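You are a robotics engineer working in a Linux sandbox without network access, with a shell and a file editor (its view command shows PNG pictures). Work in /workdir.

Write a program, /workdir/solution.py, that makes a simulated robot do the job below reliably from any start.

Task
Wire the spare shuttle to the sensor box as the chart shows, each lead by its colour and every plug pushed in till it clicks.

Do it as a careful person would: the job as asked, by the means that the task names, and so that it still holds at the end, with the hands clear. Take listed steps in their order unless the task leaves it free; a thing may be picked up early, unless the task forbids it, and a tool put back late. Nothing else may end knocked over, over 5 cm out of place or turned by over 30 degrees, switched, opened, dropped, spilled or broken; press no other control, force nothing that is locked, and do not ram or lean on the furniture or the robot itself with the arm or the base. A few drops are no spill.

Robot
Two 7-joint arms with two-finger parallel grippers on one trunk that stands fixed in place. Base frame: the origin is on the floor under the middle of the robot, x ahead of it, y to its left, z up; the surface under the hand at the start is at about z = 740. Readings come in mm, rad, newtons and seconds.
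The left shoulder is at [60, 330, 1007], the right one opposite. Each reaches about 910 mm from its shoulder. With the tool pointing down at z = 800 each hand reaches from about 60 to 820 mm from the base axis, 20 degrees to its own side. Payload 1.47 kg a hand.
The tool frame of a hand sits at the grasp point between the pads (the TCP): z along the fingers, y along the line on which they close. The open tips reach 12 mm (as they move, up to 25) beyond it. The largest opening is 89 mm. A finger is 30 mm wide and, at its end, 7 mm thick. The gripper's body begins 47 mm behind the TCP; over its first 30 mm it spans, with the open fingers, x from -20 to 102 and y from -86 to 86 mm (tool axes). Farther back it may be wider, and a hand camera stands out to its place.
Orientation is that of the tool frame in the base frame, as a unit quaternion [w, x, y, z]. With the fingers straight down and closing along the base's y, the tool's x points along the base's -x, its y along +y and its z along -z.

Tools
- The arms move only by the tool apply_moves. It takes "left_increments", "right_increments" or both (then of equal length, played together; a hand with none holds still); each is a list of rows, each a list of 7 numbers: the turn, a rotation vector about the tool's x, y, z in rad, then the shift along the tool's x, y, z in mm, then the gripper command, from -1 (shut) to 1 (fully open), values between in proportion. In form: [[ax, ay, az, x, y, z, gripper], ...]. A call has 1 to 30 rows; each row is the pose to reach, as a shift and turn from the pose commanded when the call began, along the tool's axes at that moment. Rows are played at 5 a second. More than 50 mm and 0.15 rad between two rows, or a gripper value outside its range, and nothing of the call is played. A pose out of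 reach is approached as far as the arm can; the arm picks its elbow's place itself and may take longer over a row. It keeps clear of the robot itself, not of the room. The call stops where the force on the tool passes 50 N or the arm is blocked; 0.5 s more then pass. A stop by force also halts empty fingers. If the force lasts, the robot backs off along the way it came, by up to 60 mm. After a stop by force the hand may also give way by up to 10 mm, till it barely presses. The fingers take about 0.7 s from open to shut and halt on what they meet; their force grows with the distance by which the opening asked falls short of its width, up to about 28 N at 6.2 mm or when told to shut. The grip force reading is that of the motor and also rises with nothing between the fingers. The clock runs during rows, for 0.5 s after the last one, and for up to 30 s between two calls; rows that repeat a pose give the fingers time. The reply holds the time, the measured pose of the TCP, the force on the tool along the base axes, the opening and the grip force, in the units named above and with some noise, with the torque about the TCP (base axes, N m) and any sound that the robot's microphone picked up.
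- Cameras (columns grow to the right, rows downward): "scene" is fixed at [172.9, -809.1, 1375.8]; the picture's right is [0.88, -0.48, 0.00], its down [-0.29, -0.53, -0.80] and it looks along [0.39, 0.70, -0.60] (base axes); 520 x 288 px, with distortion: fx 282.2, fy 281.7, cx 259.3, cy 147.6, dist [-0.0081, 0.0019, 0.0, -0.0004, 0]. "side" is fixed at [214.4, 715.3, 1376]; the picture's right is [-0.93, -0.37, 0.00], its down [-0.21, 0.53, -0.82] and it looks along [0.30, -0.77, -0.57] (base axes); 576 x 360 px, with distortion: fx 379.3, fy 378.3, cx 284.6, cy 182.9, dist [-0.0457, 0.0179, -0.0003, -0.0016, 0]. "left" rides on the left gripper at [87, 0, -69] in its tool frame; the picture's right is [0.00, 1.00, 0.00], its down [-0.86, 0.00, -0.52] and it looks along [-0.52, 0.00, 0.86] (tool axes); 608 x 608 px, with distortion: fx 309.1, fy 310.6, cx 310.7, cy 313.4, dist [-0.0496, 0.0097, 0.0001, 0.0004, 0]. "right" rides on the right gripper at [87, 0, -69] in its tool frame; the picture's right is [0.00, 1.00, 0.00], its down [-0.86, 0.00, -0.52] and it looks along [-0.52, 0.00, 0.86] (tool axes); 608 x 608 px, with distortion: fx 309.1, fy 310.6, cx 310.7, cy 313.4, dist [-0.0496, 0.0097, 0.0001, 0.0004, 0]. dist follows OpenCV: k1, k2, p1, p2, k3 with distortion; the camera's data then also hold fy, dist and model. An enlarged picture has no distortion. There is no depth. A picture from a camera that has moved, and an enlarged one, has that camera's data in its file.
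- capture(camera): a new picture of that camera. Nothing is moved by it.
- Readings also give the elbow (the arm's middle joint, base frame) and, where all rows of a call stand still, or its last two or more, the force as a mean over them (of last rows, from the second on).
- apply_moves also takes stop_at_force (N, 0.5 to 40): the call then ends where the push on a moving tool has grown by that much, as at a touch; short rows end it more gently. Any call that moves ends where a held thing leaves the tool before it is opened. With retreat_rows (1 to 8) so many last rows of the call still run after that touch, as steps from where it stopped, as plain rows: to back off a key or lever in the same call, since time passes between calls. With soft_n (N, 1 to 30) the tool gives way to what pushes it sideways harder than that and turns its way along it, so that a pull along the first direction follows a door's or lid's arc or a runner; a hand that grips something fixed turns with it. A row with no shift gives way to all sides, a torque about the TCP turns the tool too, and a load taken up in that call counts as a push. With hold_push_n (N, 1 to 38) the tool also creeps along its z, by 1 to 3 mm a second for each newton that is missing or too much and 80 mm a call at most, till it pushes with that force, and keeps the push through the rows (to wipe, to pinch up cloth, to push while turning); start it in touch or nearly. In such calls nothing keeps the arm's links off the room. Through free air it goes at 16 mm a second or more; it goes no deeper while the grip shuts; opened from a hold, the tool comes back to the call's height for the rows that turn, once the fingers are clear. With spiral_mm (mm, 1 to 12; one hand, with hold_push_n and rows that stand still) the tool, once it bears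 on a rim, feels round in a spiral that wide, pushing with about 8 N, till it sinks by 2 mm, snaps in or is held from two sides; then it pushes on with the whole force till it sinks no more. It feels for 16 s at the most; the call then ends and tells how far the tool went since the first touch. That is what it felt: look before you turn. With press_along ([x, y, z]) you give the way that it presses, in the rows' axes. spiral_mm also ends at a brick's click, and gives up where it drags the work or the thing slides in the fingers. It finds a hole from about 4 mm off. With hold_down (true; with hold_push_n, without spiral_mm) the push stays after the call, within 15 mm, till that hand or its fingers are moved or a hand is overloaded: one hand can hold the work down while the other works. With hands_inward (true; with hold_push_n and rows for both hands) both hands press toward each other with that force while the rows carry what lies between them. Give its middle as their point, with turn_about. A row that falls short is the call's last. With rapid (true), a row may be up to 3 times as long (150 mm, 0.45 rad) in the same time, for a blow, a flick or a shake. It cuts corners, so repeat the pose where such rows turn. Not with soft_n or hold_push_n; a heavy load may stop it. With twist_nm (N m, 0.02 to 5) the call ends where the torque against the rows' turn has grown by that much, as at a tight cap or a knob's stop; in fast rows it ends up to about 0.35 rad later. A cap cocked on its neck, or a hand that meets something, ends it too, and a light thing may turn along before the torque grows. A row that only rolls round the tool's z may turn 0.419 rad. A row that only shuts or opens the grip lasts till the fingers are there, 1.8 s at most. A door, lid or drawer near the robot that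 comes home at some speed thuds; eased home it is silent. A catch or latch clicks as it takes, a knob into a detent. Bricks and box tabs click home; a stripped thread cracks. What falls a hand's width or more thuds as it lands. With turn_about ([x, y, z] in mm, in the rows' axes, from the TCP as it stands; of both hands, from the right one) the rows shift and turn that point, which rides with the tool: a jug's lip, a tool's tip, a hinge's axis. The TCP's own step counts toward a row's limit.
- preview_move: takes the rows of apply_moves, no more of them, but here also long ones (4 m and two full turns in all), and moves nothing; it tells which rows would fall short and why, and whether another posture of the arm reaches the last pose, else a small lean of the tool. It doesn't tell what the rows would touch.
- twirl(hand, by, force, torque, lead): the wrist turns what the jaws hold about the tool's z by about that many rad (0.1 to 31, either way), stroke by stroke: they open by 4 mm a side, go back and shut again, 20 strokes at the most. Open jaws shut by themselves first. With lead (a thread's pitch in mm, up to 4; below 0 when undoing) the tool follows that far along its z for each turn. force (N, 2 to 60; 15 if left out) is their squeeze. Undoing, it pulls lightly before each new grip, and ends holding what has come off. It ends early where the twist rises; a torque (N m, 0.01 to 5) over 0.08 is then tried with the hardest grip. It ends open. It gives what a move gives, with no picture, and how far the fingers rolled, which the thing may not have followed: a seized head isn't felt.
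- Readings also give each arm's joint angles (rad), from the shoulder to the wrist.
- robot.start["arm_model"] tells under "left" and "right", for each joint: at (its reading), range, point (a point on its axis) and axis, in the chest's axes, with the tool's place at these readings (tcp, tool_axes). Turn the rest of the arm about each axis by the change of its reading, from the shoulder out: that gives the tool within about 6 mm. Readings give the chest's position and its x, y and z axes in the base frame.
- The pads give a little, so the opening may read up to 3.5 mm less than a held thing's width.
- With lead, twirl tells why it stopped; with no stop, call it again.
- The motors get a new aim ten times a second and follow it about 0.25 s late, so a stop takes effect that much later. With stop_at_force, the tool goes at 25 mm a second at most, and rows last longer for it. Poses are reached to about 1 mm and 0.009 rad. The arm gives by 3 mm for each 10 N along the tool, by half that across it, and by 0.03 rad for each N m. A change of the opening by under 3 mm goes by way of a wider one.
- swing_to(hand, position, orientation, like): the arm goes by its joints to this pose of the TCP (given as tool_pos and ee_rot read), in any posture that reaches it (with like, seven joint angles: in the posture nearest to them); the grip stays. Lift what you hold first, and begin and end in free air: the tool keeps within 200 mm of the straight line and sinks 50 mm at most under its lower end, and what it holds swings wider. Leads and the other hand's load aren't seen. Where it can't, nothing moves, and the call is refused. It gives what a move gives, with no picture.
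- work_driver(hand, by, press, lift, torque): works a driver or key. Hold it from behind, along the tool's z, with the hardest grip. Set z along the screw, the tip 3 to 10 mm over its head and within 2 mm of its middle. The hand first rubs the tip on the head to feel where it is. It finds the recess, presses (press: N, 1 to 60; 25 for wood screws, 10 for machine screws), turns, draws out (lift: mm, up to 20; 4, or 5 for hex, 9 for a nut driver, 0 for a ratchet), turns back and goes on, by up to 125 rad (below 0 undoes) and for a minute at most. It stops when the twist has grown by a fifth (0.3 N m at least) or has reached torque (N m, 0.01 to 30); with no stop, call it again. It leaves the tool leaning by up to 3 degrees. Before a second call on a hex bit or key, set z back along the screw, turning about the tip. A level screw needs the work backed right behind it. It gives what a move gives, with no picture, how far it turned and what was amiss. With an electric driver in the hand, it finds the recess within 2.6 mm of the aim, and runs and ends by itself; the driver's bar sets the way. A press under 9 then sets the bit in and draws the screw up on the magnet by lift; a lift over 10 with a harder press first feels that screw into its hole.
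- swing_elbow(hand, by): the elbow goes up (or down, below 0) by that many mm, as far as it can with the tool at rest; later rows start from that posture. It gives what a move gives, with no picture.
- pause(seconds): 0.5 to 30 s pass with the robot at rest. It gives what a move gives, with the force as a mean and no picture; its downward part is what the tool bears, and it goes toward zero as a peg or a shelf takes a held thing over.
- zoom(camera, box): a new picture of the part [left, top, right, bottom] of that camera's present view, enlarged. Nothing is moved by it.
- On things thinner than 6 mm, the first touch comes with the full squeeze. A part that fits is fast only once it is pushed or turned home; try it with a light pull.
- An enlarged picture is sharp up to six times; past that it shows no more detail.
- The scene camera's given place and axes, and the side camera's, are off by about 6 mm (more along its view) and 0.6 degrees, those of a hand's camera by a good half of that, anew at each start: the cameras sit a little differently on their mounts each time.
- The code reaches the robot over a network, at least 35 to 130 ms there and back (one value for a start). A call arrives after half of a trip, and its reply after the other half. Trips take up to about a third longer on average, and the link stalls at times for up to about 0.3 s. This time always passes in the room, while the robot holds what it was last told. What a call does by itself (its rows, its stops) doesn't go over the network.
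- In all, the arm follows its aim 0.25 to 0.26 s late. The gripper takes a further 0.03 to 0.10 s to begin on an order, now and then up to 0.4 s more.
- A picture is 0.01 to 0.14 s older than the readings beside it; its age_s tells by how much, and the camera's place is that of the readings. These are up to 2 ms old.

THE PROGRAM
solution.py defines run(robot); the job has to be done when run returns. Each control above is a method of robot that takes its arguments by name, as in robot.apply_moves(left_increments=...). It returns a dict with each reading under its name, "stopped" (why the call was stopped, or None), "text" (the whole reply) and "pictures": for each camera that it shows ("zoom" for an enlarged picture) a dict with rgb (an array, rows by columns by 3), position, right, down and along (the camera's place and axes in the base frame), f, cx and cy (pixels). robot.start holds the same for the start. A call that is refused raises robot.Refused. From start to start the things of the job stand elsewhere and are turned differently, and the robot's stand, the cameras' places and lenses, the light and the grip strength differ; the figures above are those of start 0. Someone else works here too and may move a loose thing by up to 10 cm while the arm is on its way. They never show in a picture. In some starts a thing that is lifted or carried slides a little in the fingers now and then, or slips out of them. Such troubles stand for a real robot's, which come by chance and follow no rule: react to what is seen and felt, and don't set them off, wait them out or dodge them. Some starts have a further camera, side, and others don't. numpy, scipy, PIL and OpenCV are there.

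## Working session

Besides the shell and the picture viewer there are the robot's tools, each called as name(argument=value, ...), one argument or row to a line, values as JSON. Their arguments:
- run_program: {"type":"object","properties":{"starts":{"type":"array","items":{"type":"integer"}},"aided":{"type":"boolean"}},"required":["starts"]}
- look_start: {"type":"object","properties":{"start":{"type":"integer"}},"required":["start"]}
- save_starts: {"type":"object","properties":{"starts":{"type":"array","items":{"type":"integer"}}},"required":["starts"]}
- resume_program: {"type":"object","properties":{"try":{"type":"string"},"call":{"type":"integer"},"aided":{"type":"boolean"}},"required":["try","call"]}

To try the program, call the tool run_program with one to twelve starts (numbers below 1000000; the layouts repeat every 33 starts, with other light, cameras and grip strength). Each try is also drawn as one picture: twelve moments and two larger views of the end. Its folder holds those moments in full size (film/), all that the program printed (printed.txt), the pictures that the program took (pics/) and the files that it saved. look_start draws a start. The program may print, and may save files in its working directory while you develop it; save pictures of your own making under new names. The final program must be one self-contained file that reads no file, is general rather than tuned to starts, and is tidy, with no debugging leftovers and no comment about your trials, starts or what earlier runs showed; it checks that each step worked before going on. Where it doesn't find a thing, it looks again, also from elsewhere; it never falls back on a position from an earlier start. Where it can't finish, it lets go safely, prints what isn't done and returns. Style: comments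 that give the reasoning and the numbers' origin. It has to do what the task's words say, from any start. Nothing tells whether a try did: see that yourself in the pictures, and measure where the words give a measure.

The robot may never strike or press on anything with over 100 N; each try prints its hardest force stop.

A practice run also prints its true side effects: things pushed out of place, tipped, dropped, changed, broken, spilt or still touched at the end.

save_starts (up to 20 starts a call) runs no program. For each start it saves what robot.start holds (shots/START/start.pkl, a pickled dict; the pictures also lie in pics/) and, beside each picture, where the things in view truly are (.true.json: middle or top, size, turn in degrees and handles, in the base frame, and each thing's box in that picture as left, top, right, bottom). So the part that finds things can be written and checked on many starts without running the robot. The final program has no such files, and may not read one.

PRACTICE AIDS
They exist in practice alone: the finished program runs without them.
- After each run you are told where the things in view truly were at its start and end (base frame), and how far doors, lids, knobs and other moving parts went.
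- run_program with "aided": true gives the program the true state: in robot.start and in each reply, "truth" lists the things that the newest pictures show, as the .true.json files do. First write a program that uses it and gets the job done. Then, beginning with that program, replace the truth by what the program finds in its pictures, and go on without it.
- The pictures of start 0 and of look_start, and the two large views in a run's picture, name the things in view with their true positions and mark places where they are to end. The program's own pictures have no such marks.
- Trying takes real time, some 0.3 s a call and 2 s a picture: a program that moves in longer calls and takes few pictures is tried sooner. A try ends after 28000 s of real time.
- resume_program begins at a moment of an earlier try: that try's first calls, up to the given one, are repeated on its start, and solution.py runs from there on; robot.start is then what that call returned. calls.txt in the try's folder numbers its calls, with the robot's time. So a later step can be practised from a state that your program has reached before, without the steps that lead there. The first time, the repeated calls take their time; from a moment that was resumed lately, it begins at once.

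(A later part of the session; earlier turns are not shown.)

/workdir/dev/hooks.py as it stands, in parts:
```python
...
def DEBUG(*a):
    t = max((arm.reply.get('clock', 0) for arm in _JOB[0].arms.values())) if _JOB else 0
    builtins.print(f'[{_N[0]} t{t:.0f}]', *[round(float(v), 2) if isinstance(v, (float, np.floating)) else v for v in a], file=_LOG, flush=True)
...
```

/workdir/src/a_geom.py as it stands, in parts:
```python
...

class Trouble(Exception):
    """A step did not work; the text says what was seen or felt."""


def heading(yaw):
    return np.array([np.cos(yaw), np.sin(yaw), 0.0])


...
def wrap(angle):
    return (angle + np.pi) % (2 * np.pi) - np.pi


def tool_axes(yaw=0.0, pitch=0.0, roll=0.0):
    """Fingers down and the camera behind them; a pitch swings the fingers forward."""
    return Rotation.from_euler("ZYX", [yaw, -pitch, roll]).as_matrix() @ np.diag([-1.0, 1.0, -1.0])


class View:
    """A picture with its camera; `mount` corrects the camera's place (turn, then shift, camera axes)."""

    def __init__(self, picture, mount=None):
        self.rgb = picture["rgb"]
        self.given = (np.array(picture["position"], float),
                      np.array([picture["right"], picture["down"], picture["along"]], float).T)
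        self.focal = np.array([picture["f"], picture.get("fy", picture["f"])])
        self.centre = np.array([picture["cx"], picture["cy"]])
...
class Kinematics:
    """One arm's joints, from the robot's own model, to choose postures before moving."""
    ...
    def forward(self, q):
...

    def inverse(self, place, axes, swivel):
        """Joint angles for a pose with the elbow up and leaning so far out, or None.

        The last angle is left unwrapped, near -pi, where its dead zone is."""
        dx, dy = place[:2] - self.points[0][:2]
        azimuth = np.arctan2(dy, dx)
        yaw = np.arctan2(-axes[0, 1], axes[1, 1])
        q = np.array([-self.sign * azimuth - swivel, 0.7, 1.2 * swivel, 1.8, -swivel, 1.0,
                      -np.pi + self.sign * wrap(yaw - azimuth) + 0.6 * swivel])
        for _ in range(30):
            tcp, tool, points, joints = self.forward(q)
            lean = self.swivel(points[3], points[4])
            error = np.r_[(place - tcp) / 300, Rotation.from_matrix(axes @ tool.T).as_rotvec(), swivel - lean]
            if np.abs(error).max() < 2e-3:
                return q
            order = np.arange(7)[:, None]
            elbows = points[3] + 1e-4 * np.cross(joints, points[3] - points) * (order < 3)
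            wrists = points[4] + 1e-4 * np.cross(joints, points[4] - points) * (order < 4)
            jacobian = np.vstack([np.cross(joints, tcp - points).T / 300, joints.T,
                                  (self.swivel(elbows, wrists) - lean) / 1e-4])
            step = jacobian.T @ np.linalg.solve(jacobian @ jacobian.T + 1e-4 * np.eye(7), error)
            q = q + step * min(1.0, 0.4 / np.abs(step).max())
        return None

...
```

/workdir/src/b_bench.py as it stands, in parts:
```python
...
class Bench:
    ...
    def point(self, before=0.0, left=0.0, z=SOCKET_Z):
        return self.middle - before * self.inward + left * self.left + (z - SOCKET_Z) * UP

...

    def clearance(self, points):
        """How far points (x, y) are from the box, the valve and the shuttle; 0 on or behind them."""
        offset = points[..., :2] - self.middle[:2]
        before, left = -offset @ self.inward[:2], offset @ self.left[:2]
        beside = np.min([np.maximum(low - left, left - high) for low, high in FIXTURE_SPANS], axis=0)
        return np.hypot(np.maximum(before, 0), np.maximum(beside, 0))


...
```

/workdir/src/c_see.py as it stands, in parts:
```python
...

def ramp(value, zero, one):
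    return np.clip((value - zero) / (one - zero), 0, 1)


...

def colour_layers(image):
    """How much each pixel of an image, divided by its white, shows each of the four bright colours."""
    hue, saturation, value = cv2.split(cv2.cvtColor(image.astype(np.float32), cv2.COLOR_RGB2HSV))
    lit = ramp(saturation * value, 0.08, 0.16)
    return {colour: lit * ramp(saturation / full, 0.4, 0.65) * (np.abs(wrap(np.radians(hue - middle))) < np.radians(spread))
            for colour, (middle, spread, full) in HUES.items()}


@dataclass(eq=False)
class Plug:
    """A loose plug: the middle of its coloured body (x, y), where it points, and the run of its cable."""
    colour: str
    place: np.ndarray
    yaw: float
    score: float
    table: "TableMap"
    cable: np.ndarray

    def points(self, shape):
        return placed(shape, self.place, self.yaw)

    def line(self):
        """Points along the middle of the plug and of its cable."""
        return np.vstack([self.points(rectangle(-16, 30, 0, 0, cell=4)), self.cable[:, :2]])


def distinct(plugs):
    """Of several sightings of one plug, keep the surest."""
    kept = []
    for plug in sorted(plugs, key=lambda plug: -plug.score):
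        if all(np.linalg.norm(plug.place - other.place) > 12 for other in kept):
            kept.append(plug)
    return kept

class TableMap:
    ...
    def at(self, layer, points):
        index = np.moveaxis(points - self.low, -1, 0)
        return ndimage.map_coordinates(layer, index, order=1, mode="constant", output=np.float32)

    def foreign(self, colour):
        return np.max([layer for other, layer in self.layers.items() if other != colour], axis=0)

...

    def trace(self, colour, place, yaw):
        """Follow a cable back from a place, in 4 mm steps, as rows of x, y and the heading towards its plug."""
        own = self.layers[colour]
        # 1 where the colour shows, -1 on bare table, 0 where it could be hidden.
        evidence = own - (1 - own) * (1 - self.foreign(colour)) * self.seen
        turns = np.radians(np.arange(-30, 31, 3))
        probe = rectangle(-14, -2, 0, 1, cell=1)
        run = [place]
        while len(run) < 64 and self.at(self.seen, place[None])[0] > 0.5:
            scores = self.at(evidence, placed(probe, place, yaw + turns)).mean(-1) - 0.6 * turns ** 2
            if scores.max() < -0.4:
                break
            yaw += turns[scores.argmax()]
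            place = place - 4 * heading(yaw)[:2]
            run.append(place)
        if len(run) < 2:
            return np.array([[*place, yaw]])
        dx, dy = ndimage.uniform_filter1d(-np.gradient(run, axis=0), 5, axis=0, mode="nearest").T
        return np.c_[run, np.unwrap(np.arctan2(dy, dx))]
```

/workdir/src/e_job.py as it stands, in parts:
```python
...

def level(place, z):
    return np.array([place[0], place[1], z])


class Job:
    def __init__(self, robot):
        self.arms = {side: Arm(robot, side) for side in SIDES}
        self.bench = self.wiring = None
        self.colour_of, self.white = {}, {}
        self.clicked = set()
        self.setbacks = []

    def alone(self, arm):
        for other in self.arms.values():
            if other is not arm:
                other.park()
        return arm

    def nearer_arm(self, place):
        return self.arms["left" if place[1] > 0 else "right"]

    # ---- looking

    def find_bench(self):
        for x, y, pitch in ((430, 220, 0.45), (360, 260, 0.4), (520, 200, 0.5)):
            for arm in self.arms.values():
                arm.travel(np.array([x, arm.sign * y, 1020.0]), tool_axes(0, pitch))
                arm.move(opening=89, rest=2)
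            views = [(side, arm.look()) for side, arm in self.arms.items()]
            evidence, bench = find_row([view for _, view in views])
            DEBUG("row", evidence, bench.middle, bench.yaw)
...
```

```bash
cd /workdir && cp -r src dev/src_014 && python3 - <<'E'
s=open('src/a_geom.py').read()
head='''"""Wire the spare shuttle to the sensor box as the chart shows.

The hands' cameras first find the row of sockets, whose rings also serve to correct the cameras' mounts, and read
the chart. Then, until every socket is filled, the table is surveyed from above and one thing is done: a plug is
picked up and pushed in till it clicks or, if the fingers can't get at it, it is pulled into the open by its cable.

Lengths are in mm, angles in rad, forces in N. A yaw is a heading on the table, 0 along the base's x.
"""
import itertools
from dataclasses import dataclass

import cv2
import numpy as np
from PIL import Image, ImageDraw, ImageFont
from scipy import ndimage
from scipy.optimize import least_squares, linear_sum_assignment
from scipy.spatial.transform import Rotation

UP = np.array([0.0, 0.0, 1.0])
SIDES = {"left": 1, "right": -1}

# The robot, from its description. Outlines are (back, front, inner, outer) from the TCP, the camera being behind.
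TABLE_Z = 740.0
CAMERA_AT = np.array([87.0, 0.0, -69.0])
CAMERA_AXES = np.array([[0, 1, 0], [-0.8557, 0, -0.5175], [-0.5175, 0, 0.8557]]).T
HAND_BODY, HAND_CAMERA = (-27, 27, 0, 62), (-102, -27, 0, 30)  # at a pick both are lower than the box's top
TOUCH_Z = TABLE_Z + 25  # nearly shut, the fingers reach 25 mm beyond the TCP
LEAST_ROOM = 0.1  # to any joint's limit
ELBOWS = ((0.7, 1.1), (0.0, -0.45))  # leaning out frees the wrist from its lower limit, leaning in from its upper

# The bench's make, measured in calibrated pictures; where it stands is found anew each time.
SOCKET_Z = TABLE_Z + 40
FIXTURES = {  # each socket's place along the row, to the left of port 3
    "box": {"1": 80, "2": 40, "3": 0, "4": -40, "5": -80},
    "valve": {"VALVE OUT": 300, "VALVE BACK": 200},
    "shuttle": {"HOME SENSOR": -195, "PART SENSOR": -275, "END SENSOR": -355},
}
ALONG_ROW = {name: left for fixture in FIXTURES.values() for name, left in fixture.items()}
FIXTURE_SPANS = [(-125, 125), (160, 345), (-415, -145)]  # their ends along the row; the box is 85 mm tall
TABLE_DEPTH = 340.0  # from the sockets to the table's near edge

# The leads' make, measured likewise. From the tip: the pin, a bright collar, 22 mm of coloured body, a boot.
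PIN_DEPTH, COLLAR_END, PLUG_RADIUS = 11.5, 20.0, 7.5
PLUG_Z = TABLE_Z + 7.4
CABLE_LENGTH = 450.0
ALOFT = 150.0  # so far from its socket a wired cable is still off the table
HUES = {  # hue and its tolerance in degrees, saturation
    "yellow": (50, 16, 0.76), "orange": (14, 20, 0.74), "green": (137, 40, 0.54), "blue": (221, 35, 0.63)}
COLOURS = (*HUES, "black")

# Least likeness (0..1) to the patterns of a plug and of a socket's ring; a clear sight of either gives over 0.85.
PLUG_MATCH, RING_MATCH = 0.5, 0.72
SPECK = 10.0  # mm2 of stray colour that mean nothing; a cable across a plug covers 70

# Handling. The 30 mm wide fingers hold the plug's body and leave its collar just free.
GRIP_BEHIND, TIP_AHEAD = 4.0, 33.5  # the TCP behind the body's middle as it is seen, the tip ahead of the TCP
PICK_OPENING = 24.0  # 4.5 mm of play on either side, and it still fits between plugs 40 mm apart
CARRY_Z = 832.0  # the finger tips pass 20 mm above seated plugs
LOOK_Z = 900.0
GENTLE = 4.5  # a pull of 11 N unseats a plug, and a stop comes a quarter of a second late
'''
rest=s[s.index('\n\nclass Trouble'):s.index('    def inverse(self')]
tail='''    def inverse(self, place, axes, swivel, wrist):
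        """Joint angles for a pose with the elbow up and leaning so far out, the last near `wrist`; or None."""
        q = np.array([-self.sign * self.azimuth(place) - swivel, 0.7, 1.2 * swivel, 1.8, -swivel, 1.0, wrist])
        for _ in range(30):
            tcp, tool, points, joints = self.forward(q)
            lean = self.swivel(points[3], points[4])
            error = np.r_[(place - tcp) / 300, Rotation.from_matrix(axes @ tool.T).as_rotvec(), swivel - lean]
            if np.abs(error).max() < 2e-3:
                return q
            order = np.arange(7)[:, None]
            elbows = points[3] + 1e-4 * np.cross(joints, points[3] - points) * (order < 3)
            wrists = points[4] + 1e-4 * np.cross(joints, points[4] - points) * (order < 4)
            jacobian = np.vstack([np.cross(joints, tcp - points).T / 300, joints.T,
                                  (self.swivel(elbows, wrists) - lean) / 1e-4])
            step = jacobian.T @ np.linalg.solve(jacobian @ jacobian.T + 1e-4 * np.eye(7), error)
            q = q + step * min(1.0, 0.4 / np.abs(step).max())
        return None

    def azimuth(self, place):
        dx, dy = place[:2] - self.points[0][:2]
        return np.arctan2(dy, dx)

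    def posture(self, pose, stance):
        """The best joint angles for a pose and their room to the limits; (None, -1) if there are none."""
        best = (None, -1.0)
        for swivel in stance.elbows:
            # The wrist is at the end of its single turn when the hand heads straight away from the shoulder.
            wrist = -np.pi + self.sign * (pose.yaw + stance.turn - self.azimuth(pose.place)) + 0.6 * swivel
            q = self.inverse(pose.place, pose.axes(stance), swivel, wrist) if abs(wrist) < np.pi + 0.5 else None
            if q is not None:
                room = min((q - self.range[:, 0]).min(), (self.range[:, 1] - q).min(), (q[3] - 0.7) / 2)
                best = max(best, (q, room), key=lambda option: option[1])
            if best[1] > 0.25:
                break
        return best

    def stances(self, poses):
        """(merit, stance) for each stance in which the arm gets through all of some poses."""
        for half_turns, elbows in itertools.product(range(-3, 4), ELBOWS):
            stance, room = Stance(half_turns * np.pi, elbows), 0.3
            for pose in poses:
                if room > LEAST_ROOM:
                    room = min(room, self.posture(pose, stance)[1])
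            if room > LEAST_ROOM:
                yield room - 0.05 * ELBOWS.index(elbows) - 0.15 * stance.reversed, stance


class Arm:
    """Moves one hand in the base frame and keeps its newest readings."""

    def __init__(self, robot, side):
        self.robot, self.side, self.sign = robot, side, SIDES[side]
        self.kinematics = Kinematics(robot.start, side)
        self.mount = np.zeros(6)
        self.opening, self.pops = 89.0, 0
        self.parking = Pose(np.array([380.0, self.sign * 430, 1050]), self.sign * 0.5)
        self.read(robot.start)
        self.aim_axes, self.yaw, self.stance = self.axes, 0.0, Stance()

    def read(self, reply):
        key = self.side + "_"
        w, x, y, z = reply[key + "ee_rot"]
        self.place = np.array(reply[key + "tool_pos"], float)
        self.axes = Rotation.from_quat([x, y, z, w]).as_matrix()
        self.width = reply[key + "gripper_width"]
        self.wrist = reply[key + "joint angles"][6]
        self.stopped, self.heard = reply.get("stopped"), reply.get("heard") or ""
        self.pops += self.heard.count("pop")
        self.reply = reply  # DEV

    def play(self, poses, rest=0, **options):
        """Play (shift, axes) pairs as rows, the shifts being in base axes; then `rest` still rows."""
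        grip = float(np.clip(self.opening / 44.5 - 1, -1, 1))
        rows = [[*map(float, Rotation.from_matrix(self.aim_axes.T @ axes).as_rotvec()),
                 *map(float, self.aim_axes.T @ shift), grip] for shift, axes in poses]
        rows += rows[-1:] * rest
        self.read(self.robot.apply_moves(**{self.side + "_increments": rows}, **options))
        # Rows count from the commanded pose; after a turn that fell short only the measured one is known.
        short = Rotation.from_matrix(poses[-1][1].T @ self.axes).magnitude() > 0.02
        self.aim_axes = self.axes if short else poses[-1][1]
        self.yaw += wrap(np.arctan2(-self.aim_axes[0, 1], self.aim_axes[1, 1]) - self.stance.turn - self.yaw)

    def path(self, places, yaw, step):
        """Poses along straight lines through places; the turn to `yaw` is spread over the longest leg."""
        corners = np.array([self.place, *places], float) - self.place
        lengths = np.linalg.norm(np.diff(corners, axis=0), axis=1)
        turn = 0.0 if yaw is None else yaw - self.yaw
        poses = []
        for leg, length in enumerate(lengths):
            turning = leg == lengths.argmax()
            # At 0.1 rad a row, no call turns by half a turn or more.
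            count = int(np.ceil(max(length / step, turning * abs(turn) / 0.1, 1)))
            for t in np.arange(1, count + 1) / count:
                share = t if turning else float(leg > lengths.argmax())
                axes = self.aim_axes if yaw is None else tool_axes(self.yaw + share * turn + self.stance.turn)
                poses.append((corners[leg] + t * (corners[leg + 1] - corners[leg]), axes))
        return poses

    def move(self, *places, yaw=None, opening=None, step=40.0, rest=1, **options):
        """Go through some places; returns why the move was stopped, or None."""
        if opening is not None:
            self.opening = opening
        poses = self.path(places or [self.place], yaw, step)
        while True:
            now, poses = poses[:30 - rest], poses[30 - rest:]
            self.play(now, 0 if poses else rest, **options)
            if self.stopped or not poses:
                return self.stopped
            poses = [(shift - now[-1][0], axes) for shift, axes in poses]

    def swing(self, pose, stance):
        """Go to a pose by the joints; False if the arm can't."""
        joints, room = self.kinematics.posture(pose, stance)
        if room < 0.02:
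            return False
        x, y, z, w = map(float, Rotation.from_matrix(pose.axes(stance)).as_quat())
        try:
            self.read(self.robot.swing_to(hand=self.side, position=[*map(float, pose.place)],
                                          orientation=[w, x, y, z], like=[*map(float, joints)]))
        except self.robot.Refused:
            return False
        self.aim_axes, self.yaw, self.stance = pose.axes(stance), pose.yaw, stance
        if self.stopped:
            self.aim_axes = self.axes
            raise Trouble(f"the {self.side} arm was stopped on its way: {self.stopped}")
        return True

    def travel(self, pose, stance=None):
        """Go through free air to a pose; if no stance is given, in the first that has the camera behind."""
        stance = stance or min((option for _, option in self.kinematics.stances([pose]) if not option.reversed),
                               key=lambda option: (abs(option.turn), ELBOWS.index(option.elbows)), default=Stance())
        joints, room = self.kinematics.posture(pose, stance)
        if room < 0.02:
            raise Trouble(f"the {self.side} arm can't reach {np.round(pose.place)}")
        # Winding the wrist round sweeps the hand's camera in a wide circle: that is done high up.
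        if abs(joints[6] - self.wrist) > 2.5 and min(pose.place[2], self.place[2]) < 950:
            self.rise()
            self.swing(Pose(level(pose.place, max(pose.place[2], 1000)), pose.yaw, pose.pitch, pose.roll), stance)
        if not self.swing(pose, stance):
            self.rise()
            self.swing(self.parking, Stance())
            if not self.swing(pose, stance):
                raise Trouble(f"the {self.side} arm finds no way to {np.round(pose.place)}")

    def rise(self):
        if self.place[2] < 990:
            self.move(level(self.place, 1000))

    def park(self):
        if np.linalg.norm(self.place - self.parking.place) > 5:
            self.travel(self.parking, Stance())

    def look(self, box=None):
        if box is None:
            return View(self.robot.capture(camera=self.side)["pictures"][self.side], self.mount)
        return View(self.robot.zoom(camera=self.side, box=[int(v) for v in box])["pictures"]["zoom"], self.mount)


def viewpoint(target, distance, yaw, pitch, roll=0.0):
    """The pose in which the hand's camera sees a point a little above its picture's middle, clear of the fingers."""
    axes = tool_axes(yaw, pitch, roll)
    sight = axes @ CAMERA_AXES @ np.array([0.0, -0.2, 0.98])
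    return Pose(target - distance * sight - axes @ CAMERA_AT, yaw, pitch, roll)
'''
rest=rest.replace('''def tool_axes(''','''def level(place, z):
    return np.array([place[0], place[1], z])


def ramp(value, zero, one):
    return np.clip((value - zero) / (one - zero), 0, 1)


def lattice(*ranges):
    """All combinations of some lists of numbers, one to a row."""
    return np.stack(np.meshgrid(*ranges, indexing="ij"), -1).reshape(-1, len(ranges))


def rectangle(back, front, inner, outer, cell=1.5):
    """Points (ahead, to the left) that fill a strip on either side of an axis."""
    def span(a, b):
        return np.linspace(a, b, int(np.ceil((b - a) / cell)) + 1)
    return lattice(span(back, front), np.unique(np.r_[span(inner, outer), -span(inner, outer)]))


def placed(points, place, yaw):
    """Points (ahead, to the left) as x, y in the room, for one pose or for arrays of them."""
    cos, sin = np.cos(yaw)[..., None], np.sin(yaw)[..., None]
    ahead, left = points.T
    return np.asarray(place)[..., None, :2] + np.stack([cos * ahead - sin * left, sin * ahead + cos * left], -1)


# ---------------------------------------------------------------- the arms and their cameras

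def tool_axes(''').replace('''class View:''','''@dataclass
class Stance:
    """How an arm takes its poses. `turn` is added to every yaw: a whole turn winds the wrist the other way,
    and a half turn reverses the hand, so that its camera is ahead."""
    turn: float = 0.0
    elbows: tuple = ELBOWS[0]

    @property
    def reversed(self):
        return bool(np.cos(self.turn) < 0)


@dataclass
class Pose:
    """A place for the TCP and how the hand is turned. Yaws aren't wrapped: their difference is the turn made."""
    place: np.ndarray
    yaw: float
    pitch: float = 0.0
    roll: float = 0.0

    def axes(self, stance):
        return tool_axes(self.yaw + stance.turn, self.pitch, self.roll)


class View:''')
open('src/a_geom.py','w').write(head+rest+tail)

s=open('src/c_see.py').read()
s=s[:s.index('def ramp')]+s[s.index('def colour_layers'):]
s=s.replace("while len(run) < 64 and","while 4 * len(run) < CABLE_LENGTH - 20 and")
s=s.replace('''    def trace(self, colour, place, yaw):''','''    def end_of_cable(self, colour, socket):
        """A guess at a plug that doesn't show: it lies where the cable from its lead's other plug is last seen."""
        run = self.trace(colour, self.bench.point(50, ALONG_ROW[socket])[:2], self.bench.yaw)[::-1] + [0, 0, np.pi]
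        return Plug(colour, run[0, :2] + 20 * heading(run[0, 2])[:2], wrap(run[0, 2]), 0.0, self, run)

    def trace(self, colour, place, yaw):''')
open('src/c_see.py','w').write(s)

s=open('src/b_bench.py').read()
s=s.replace('''    def clearance(self, points):
        """How far points (x, y) are from the box, the valve and the shuttle; 0 on or behind them."""
        offset = points[..., :2] - self.middle[:2]
        before, left = -offset @ self.inward[:2], offset @ self.left[:2]
        beside = np.min([np.maximum(low - left, left - high) for low, high in FIXTURE_SPANS], axis=0)
        return np.hypot(np.maximum(before, 0), np.maximum(beside, 0))
''','''    def before(self, points):
        return (self.middle[:2] - points[..., :2]) @ self.inward[:2]

    def along(self, points):
        return (points[..., :2] - self.middle[:2]) @ self.left[:2]

    def clearance(self, points):
        """How far points (x, y) are from the box, the valve and the shuttle; 0 on or behind them."""
        left = self.along(points)
        beside = np.min([np.maximum(low - left, left - high) for low, high in FIXTURE_SPANS], axis=0)
        return np.hypot(np.maximum(self.before(points), 0), np.maximum(beside, 0))

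    def admits(self, outline, place, yaw):
        """Whether a part of the hand stays off the fixtures, for one pose or for arrays of them."""
        return self.clearance(placed(rectangle(*outline, cell=14), place, yaw)).min(-1) > 3
''')
open('src/b_bench.py','w').write(s)
E
cat > src/d_plan.py <<'E'


# ---------------------------------------------------------------- what to do next

@dataclass
class Scene:
    """What a survey shows: the loose plugs, and the colour in each socket that is filled."""
    plugs: list
    filled: dict

    def loose(self, colour):
        return [plug for plug in self.plugs if plug.colour == colour]

    def anchor(self, colour):
        """The socket that holds one end of a lead, if any does."""
        return next((name for name, other in self.filled.items() if other == colour), None)


class Surroundings:
    """What is in the way of the fingers near one lead, on one map.

    The fingers are 30 mm wide and, when open for a plug, stand from 12 to 19 mm on either side of it.
    Things that are `tall` (plugs, cables off the table) have to be `berth` mm off, or they could get caught."""

    def __init__(self, table, scene, plug, berth):
        self.table, self.bench, self.berth = table, table.bench, berth
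        self.own, self.foreign = table.layers[plug.colour], table.foreign(plug.colour)
        self.tall, self.wired = np.zeros_like(self.own), np.zeros_like(self.own)
        for name, colour in scene.filled.items():
            socket = self.bench.socket(name)[:2]
            if colour != plug.colour:
                aloft = np.linalg.norm(table.points - socket, axis=-1) < ALOFT
                self.tall = np.maximum(self.tall, table.layers[colour] * aloft)
                self.wired = np.maximum(self.wired, table.layers[colour])
            self.block(socket, self.bench.yaw, [(0, 11), (-45, 11), (-65, 3), (-65, -3), (-45, -11), (0, -11)])
        for other in scene.plugs:
            if other is not plug:
                self.block(other.place, other.yaw, [(30, 3), (20, 6), (-11, 6), (-11, -6), (20, -6), (30, -3)])

    def block(self, place, yaw, outline):
        corners = placed(np.array(outline, float), place, yaw) - self.table.low
        cv2.fillConvexPoly(self.tall, np.round(corners[:, ::-1]).astype(np.int32), 1.0)

    def area(self, layer, place, yaw, *strips):
        """Square millimetres of a layer within strips (back, front, inner, outer) about some poses."""
        return sum(self.table.at(layer, placed(rectangle(back, front, inner, outer), place, yaw)).mean(-1)
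                   * (front - back) * 2 * (outer - inner) for back, front, inner, outer in strips)

    def on_plug(self, place, yaw):
        """How much hinders a grip on a plug with its body here. A cable across its tail would be carried along."""
        return (self.area(self.foreign, place, yaw, (-45, -20, 0, 2), (-20, 18, 0, 7), (18, 29, 0, 3))
                + self.area(self.tall, place, yaw, (-20, 21, 0, self.berth), (21, 38, 0, 7))
                + 100 * ~self.bench.admits(HAND_BODY, place, yaw))

    def beside_plug(self, place, yaw):
        """How much cable lies where the finger tips come down."""
        return self.area(np.maximum(self.own, self.foreign), place, yaw, (-19, 14, 10.5, 20))

    def on_cable(self, place, yaw):
        """How much hinders a grip on the cable here."""
        unseen = self.area(1 - self.own, place, yaw, (-12, 12, 0, 1))
        return (np.maximum(unseen - 15, 0) + self.area(self.foreign, place, yaw, (-18, 18, 0, self.berth - 6))
                + self.area(self.own, place, yaw, (-18, 18, 8, self.berth - 4))
                + self.area(self.tall, place, yaw, (-20, 24, 0, self.berth))
                + 100 * ~self.bench.admits(HAND_BODY, place, yaw))


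def gap(points, line):
    """The distance from each of some points to the nearest of a line's."""
    return np.linalg.norm(points[..., None, :] - line, axis=-1).min(-1, initial=np.inf)


def nearness(line, plug, far, near):
    """1 if a line of points comes within `near` of a plug's middle line, 0 if it stays `far` away."""
    return float(ramp(gap(plug.points(rectangle(-18, 26, 0, 0, cell=4)), line).min(), far, near))


def cover(bench, socket, partner, plug):
    """How badly the half of a wired lead that hangs from `socket` would cover a loose plug (0..1).

    A wired lead lies in half an ellipse that reaches 210 mm from the sockets."""
    angle = np.linspace(0, np.pi / 2, 30)
    before = np.r_[0, 10, 20, 30 + 180 * np.sin(angle)]
    left = ALONG_ROW[socket] + (ALONG_ROW[partner] - ALONG_ROW[socket]) / 2 * np.r_[0, 0, 0, 1 - np.cos(angle)]
    line = bench.point(before[:, None], left[:, None])[:, :2]
    return max(nearness(line[before < ALOFT], plug, 50, 25), 0.7 * nearness(line, plug, 35, 12))


def lies_on(upper, lower):
    """Whether the lead of one plug lies on that of another: where they meet, the lower one's colour breaks off."""
    def breaks(plug):
        line = ndimage.zoom(np.vstack([plug.place + 11 * heading(plug.yaw)[:2], plug.line()[7::-1], plug.cable[:, :2]]),
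                            (3, 1), order=1)
        table = plug.table
        return line[(table.at(table.layers[plug.colour], line) < 0.4) & (table.at(table.seen, line) > 0.9)]

    hidden = breaks(lower)
    hidden = hidden[gap(hidden, upper.line()) < 5]
    # Black also fades where it passes over a bright colour; then that one breaks off as well.
    return bool(((gap(hidden, breaks(upper)) > 6) | (upper.colour == "black")).any())


def overhang(plugs, bench):
    """How far a loose lead's loop hangs over the table's edge (0..1)."""
    if len(plugs) < 2 or min(bench.before(plug.cable[-1]) for plug in plugs) < TABLE_DEPTH - 25:
        return 0.0
    return ramp(CABLE_LENGTH - 4 * sum(len(plug.cable) for plug in plugs), 100, 170)


def lead_order(scene, bench, wiring):
    """The colours that are left, in the order in which their leads get least in each other's way."""
    loose = {colour: scene.loose(colour) for colour in COLOURS if scene.loose(colour)}

    def harm(first, later):
        ends = wiring[first]
        covering = sum(cover(bench, socket, partner, plug) for socket, partner in (ends, ends[::-1])
                       for plug in loose[later] if socket not in scene.filled)
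        pairs = list(itertools.product(loose[first], loose[later]))
        crowding = max(0.3 * nearness(other.line(), plug, 24, 18) + nearness(other.line(), plug, 8, 5)
                       for plug, other in pairs)
        dragging = 0.8 * any(lies_on(other, plug) for plug, other in pairs)
        # The free plug of a hanging loop tends to roll off, so it had better find no wired cables to roll under.
        rolling = 0.3 * overhang(loose[later], bench)
        return covering + crowding + dragging + rolling + 0.1 * bool(scene.anchor(later))

    harms = {pair: harm(*pair) for pair in itertools.permutations(loose, 2)}
    DEBUG("harms", {a[:3] + ">" + b[:3]: round(float(v), 1) for (a, b), v in harms.items() if v > 0.15})
    return min(itertools.permutations(loose), key=lambda order: sum(map(harms.get, itertools.combinations(order, 2))))


def end_order(scene, bench, colour, ends, berth):
    """The loose plugs of a lead, each with its socket, the one to put in first ahead."""
    plugs = scene.loose(colour)
    sockets = sorted((name for name in ends if name not in scene.filled), key=ALONG_ROW.get)
    if len(plugs) == 1:
        return [(plugs[0], min(sockets, key=lambda name: abs(ALONG_ROW[name] - bench.along(plugs[0].place))))]
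    # The right end goes to the right socket, so that the cable gets no curl. The way it bends tells which that is.
    plugs.sort(key=lambda plug: bench.along(plug.place) + 100 * (plug.cable[:64][-1, 2] - plug.cable[0, 2]))

    def drawback(k):
        plug, other = plugs[k], plugs[1 - k]
        spread = (ALONG_ROW[sockets[k]] - bench.along(other.place)) * (2 * k - 1)
        hindered = Surroundings(plug.table, scene, plug, berth).on_plug(plug.place, plug.yaw) > SPECK
        # The other end stays easiest to pick if the two are left about as far apart as the cable likes to lie.
        return (abs(spread - 200) / 200 + 1.5 * (spread < 70) + 0.5 * hindered
                + cover(bench, sockets[k], sockets[1 - k], other))

    return [(plugs[k], sockets[k]) for k in sorted((0, 1), key=drawback)]


def unwound_yaws(scene, bench, plug, name):
    """A plug's yaw, counted so that turning it to the bench's undoes a curl in its cable; then the shortest way."""
    shortest = bench.yaw + wrap(plug.yaw - bench.yaw)
    anchor = scene.anchor(plug.colour)
    if not anchor or len(plug.cable) < 70 or np.linalg.norm(plug.cable[-1, :2] - bench.socket(anchor)[:2]) > 90:
        return [shortest]
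    # From one socket to the other a plain arch turns by half a turn.
    turning = plug.cable[0, 2] - plug.cable[-1, 2] + wrap(plug.cable[-1, 2] - bench.yaw - np.pi)
    excess = turning + np.pi * np.sign(ALONG_ROW[name] - ALONG_ROW[anchor])
    curls = round((bench.yaw + excess - shortest) / (2 * np.pi))
    return [shortest + 2 * np.pi * curls, shortest] if curls else [shortest]


def pulls(scene, plug, around, k):
    """Ways to pull a plug into the open by point k of its cable, the best first; the plug trails the hand.

    Each is (cost, where the hand goes, the yaw it turns to, where the plug's body ends up)."""
    bench, grip, grip_yaw = around.bench, plug.cable[k, :2], plug.cable[k, 2]
    length = 20 + 4 * k
    distances, turns = lattice(length + np.arange(40, 200, 15), np.radians(np.arange(-90, 91, 10))).T
    yaws = grip_yaw + wrap(np.arctan2(*(plug.place - grip)[::-1]) + turns - grip_yaw)
    ways = np.c_[np.cos(yaws), np.sin(yaws)]
    goals = plug.place - distances[:, None] * ways
    bodies = goals + length * ways
    share = np.linspace(0.2, 1, 9)[:, None]
    route, route_yaws = grip + share[..., None] * (goals - grip), grip_yaw + share * (yaws - grip_yaw)

    # The plug should end up free even if it lands a centimetre off, or at least farther from the sockets.
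    margin = np.array([[0, 0], [12, 0], [-12, 0], [0, 10], [0, -10]])
    hindered = np.tanh(around.on_plug(placed(margin, bodies, yaws), np.tile(yaws[:, None], len(margin))) / 30).mean(1)
    costs = hindered * (2 + ramp(bench.before(bodies), 220, 40))
    costs += 0.3 * np.tanh(around.area(around.foreign, bodies, yaws, (-19, 14, 10.5, 20)) / 30)
    # On its way the hand must not meet anything, nor drag a wired cable that lies on top of this one.
    for layer, weight in ((around.tall, 3), (around.wired, 2)):
        costs += weight * np.tanh(around.area(layer, route, route_yaws, (-16, 16, 0, 12)).max(0) / 30)
    costs += 9 * ~bench.admits(HAND_BODY, route, route_yaws).all(0)
    # Bringing the two legs of the lead together would curl it.
    far_leg = plug.cable[k + 45:, :2]
    closest = np.minimum(gap(route, far_leg).min(0), gap(bodies, far_leg))
    costs += 2 * ramp(closest, min(110, gap(np.array([grip, plug.place]), far_leg).min()), 0) ** 0.5
    # The lead stays on the table, and slack towards an end that is plugged in.
    costs += np.maximum(bench.before(goals) - (TABLE_DEPTH - 45), 0) / 40
    costs += np.maximum(bench.before(bodies) - (TABLE_DEPTH - 90), 0) / 40
    if scene.anchor(plug.colour):
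        tether = bench.point(40, ALONG_ROW[scene.anchor(plug.colour)])[:2]
        costs += np.maximum(np.linalg.norm(goals - tether, axis=1) + length + 40 - CABLE_LENGTH, 0) / 10
    costs += np.linalg.norm(goals - grip, axis=1) / 300 + 0.25 * np.abs(yaws - grip_yaw)
    costs += 0.15 * np.abs(wrap(yaws - bench.yaw))
    return [(costs[n], goals[n], yaws[n], bodies[n]) for n in np.argsort(costs)]
E
grep -n "def line" -A4 src/c_see.py
```

```text
26:    def line(self):
27-        """Points along the middle of the plug and of its cable."""
28-        return np.vstack([self.points(rectangle(-16, 30, 0, 0, cell=4)), self.cable[:, :2]])
29-
30-
```

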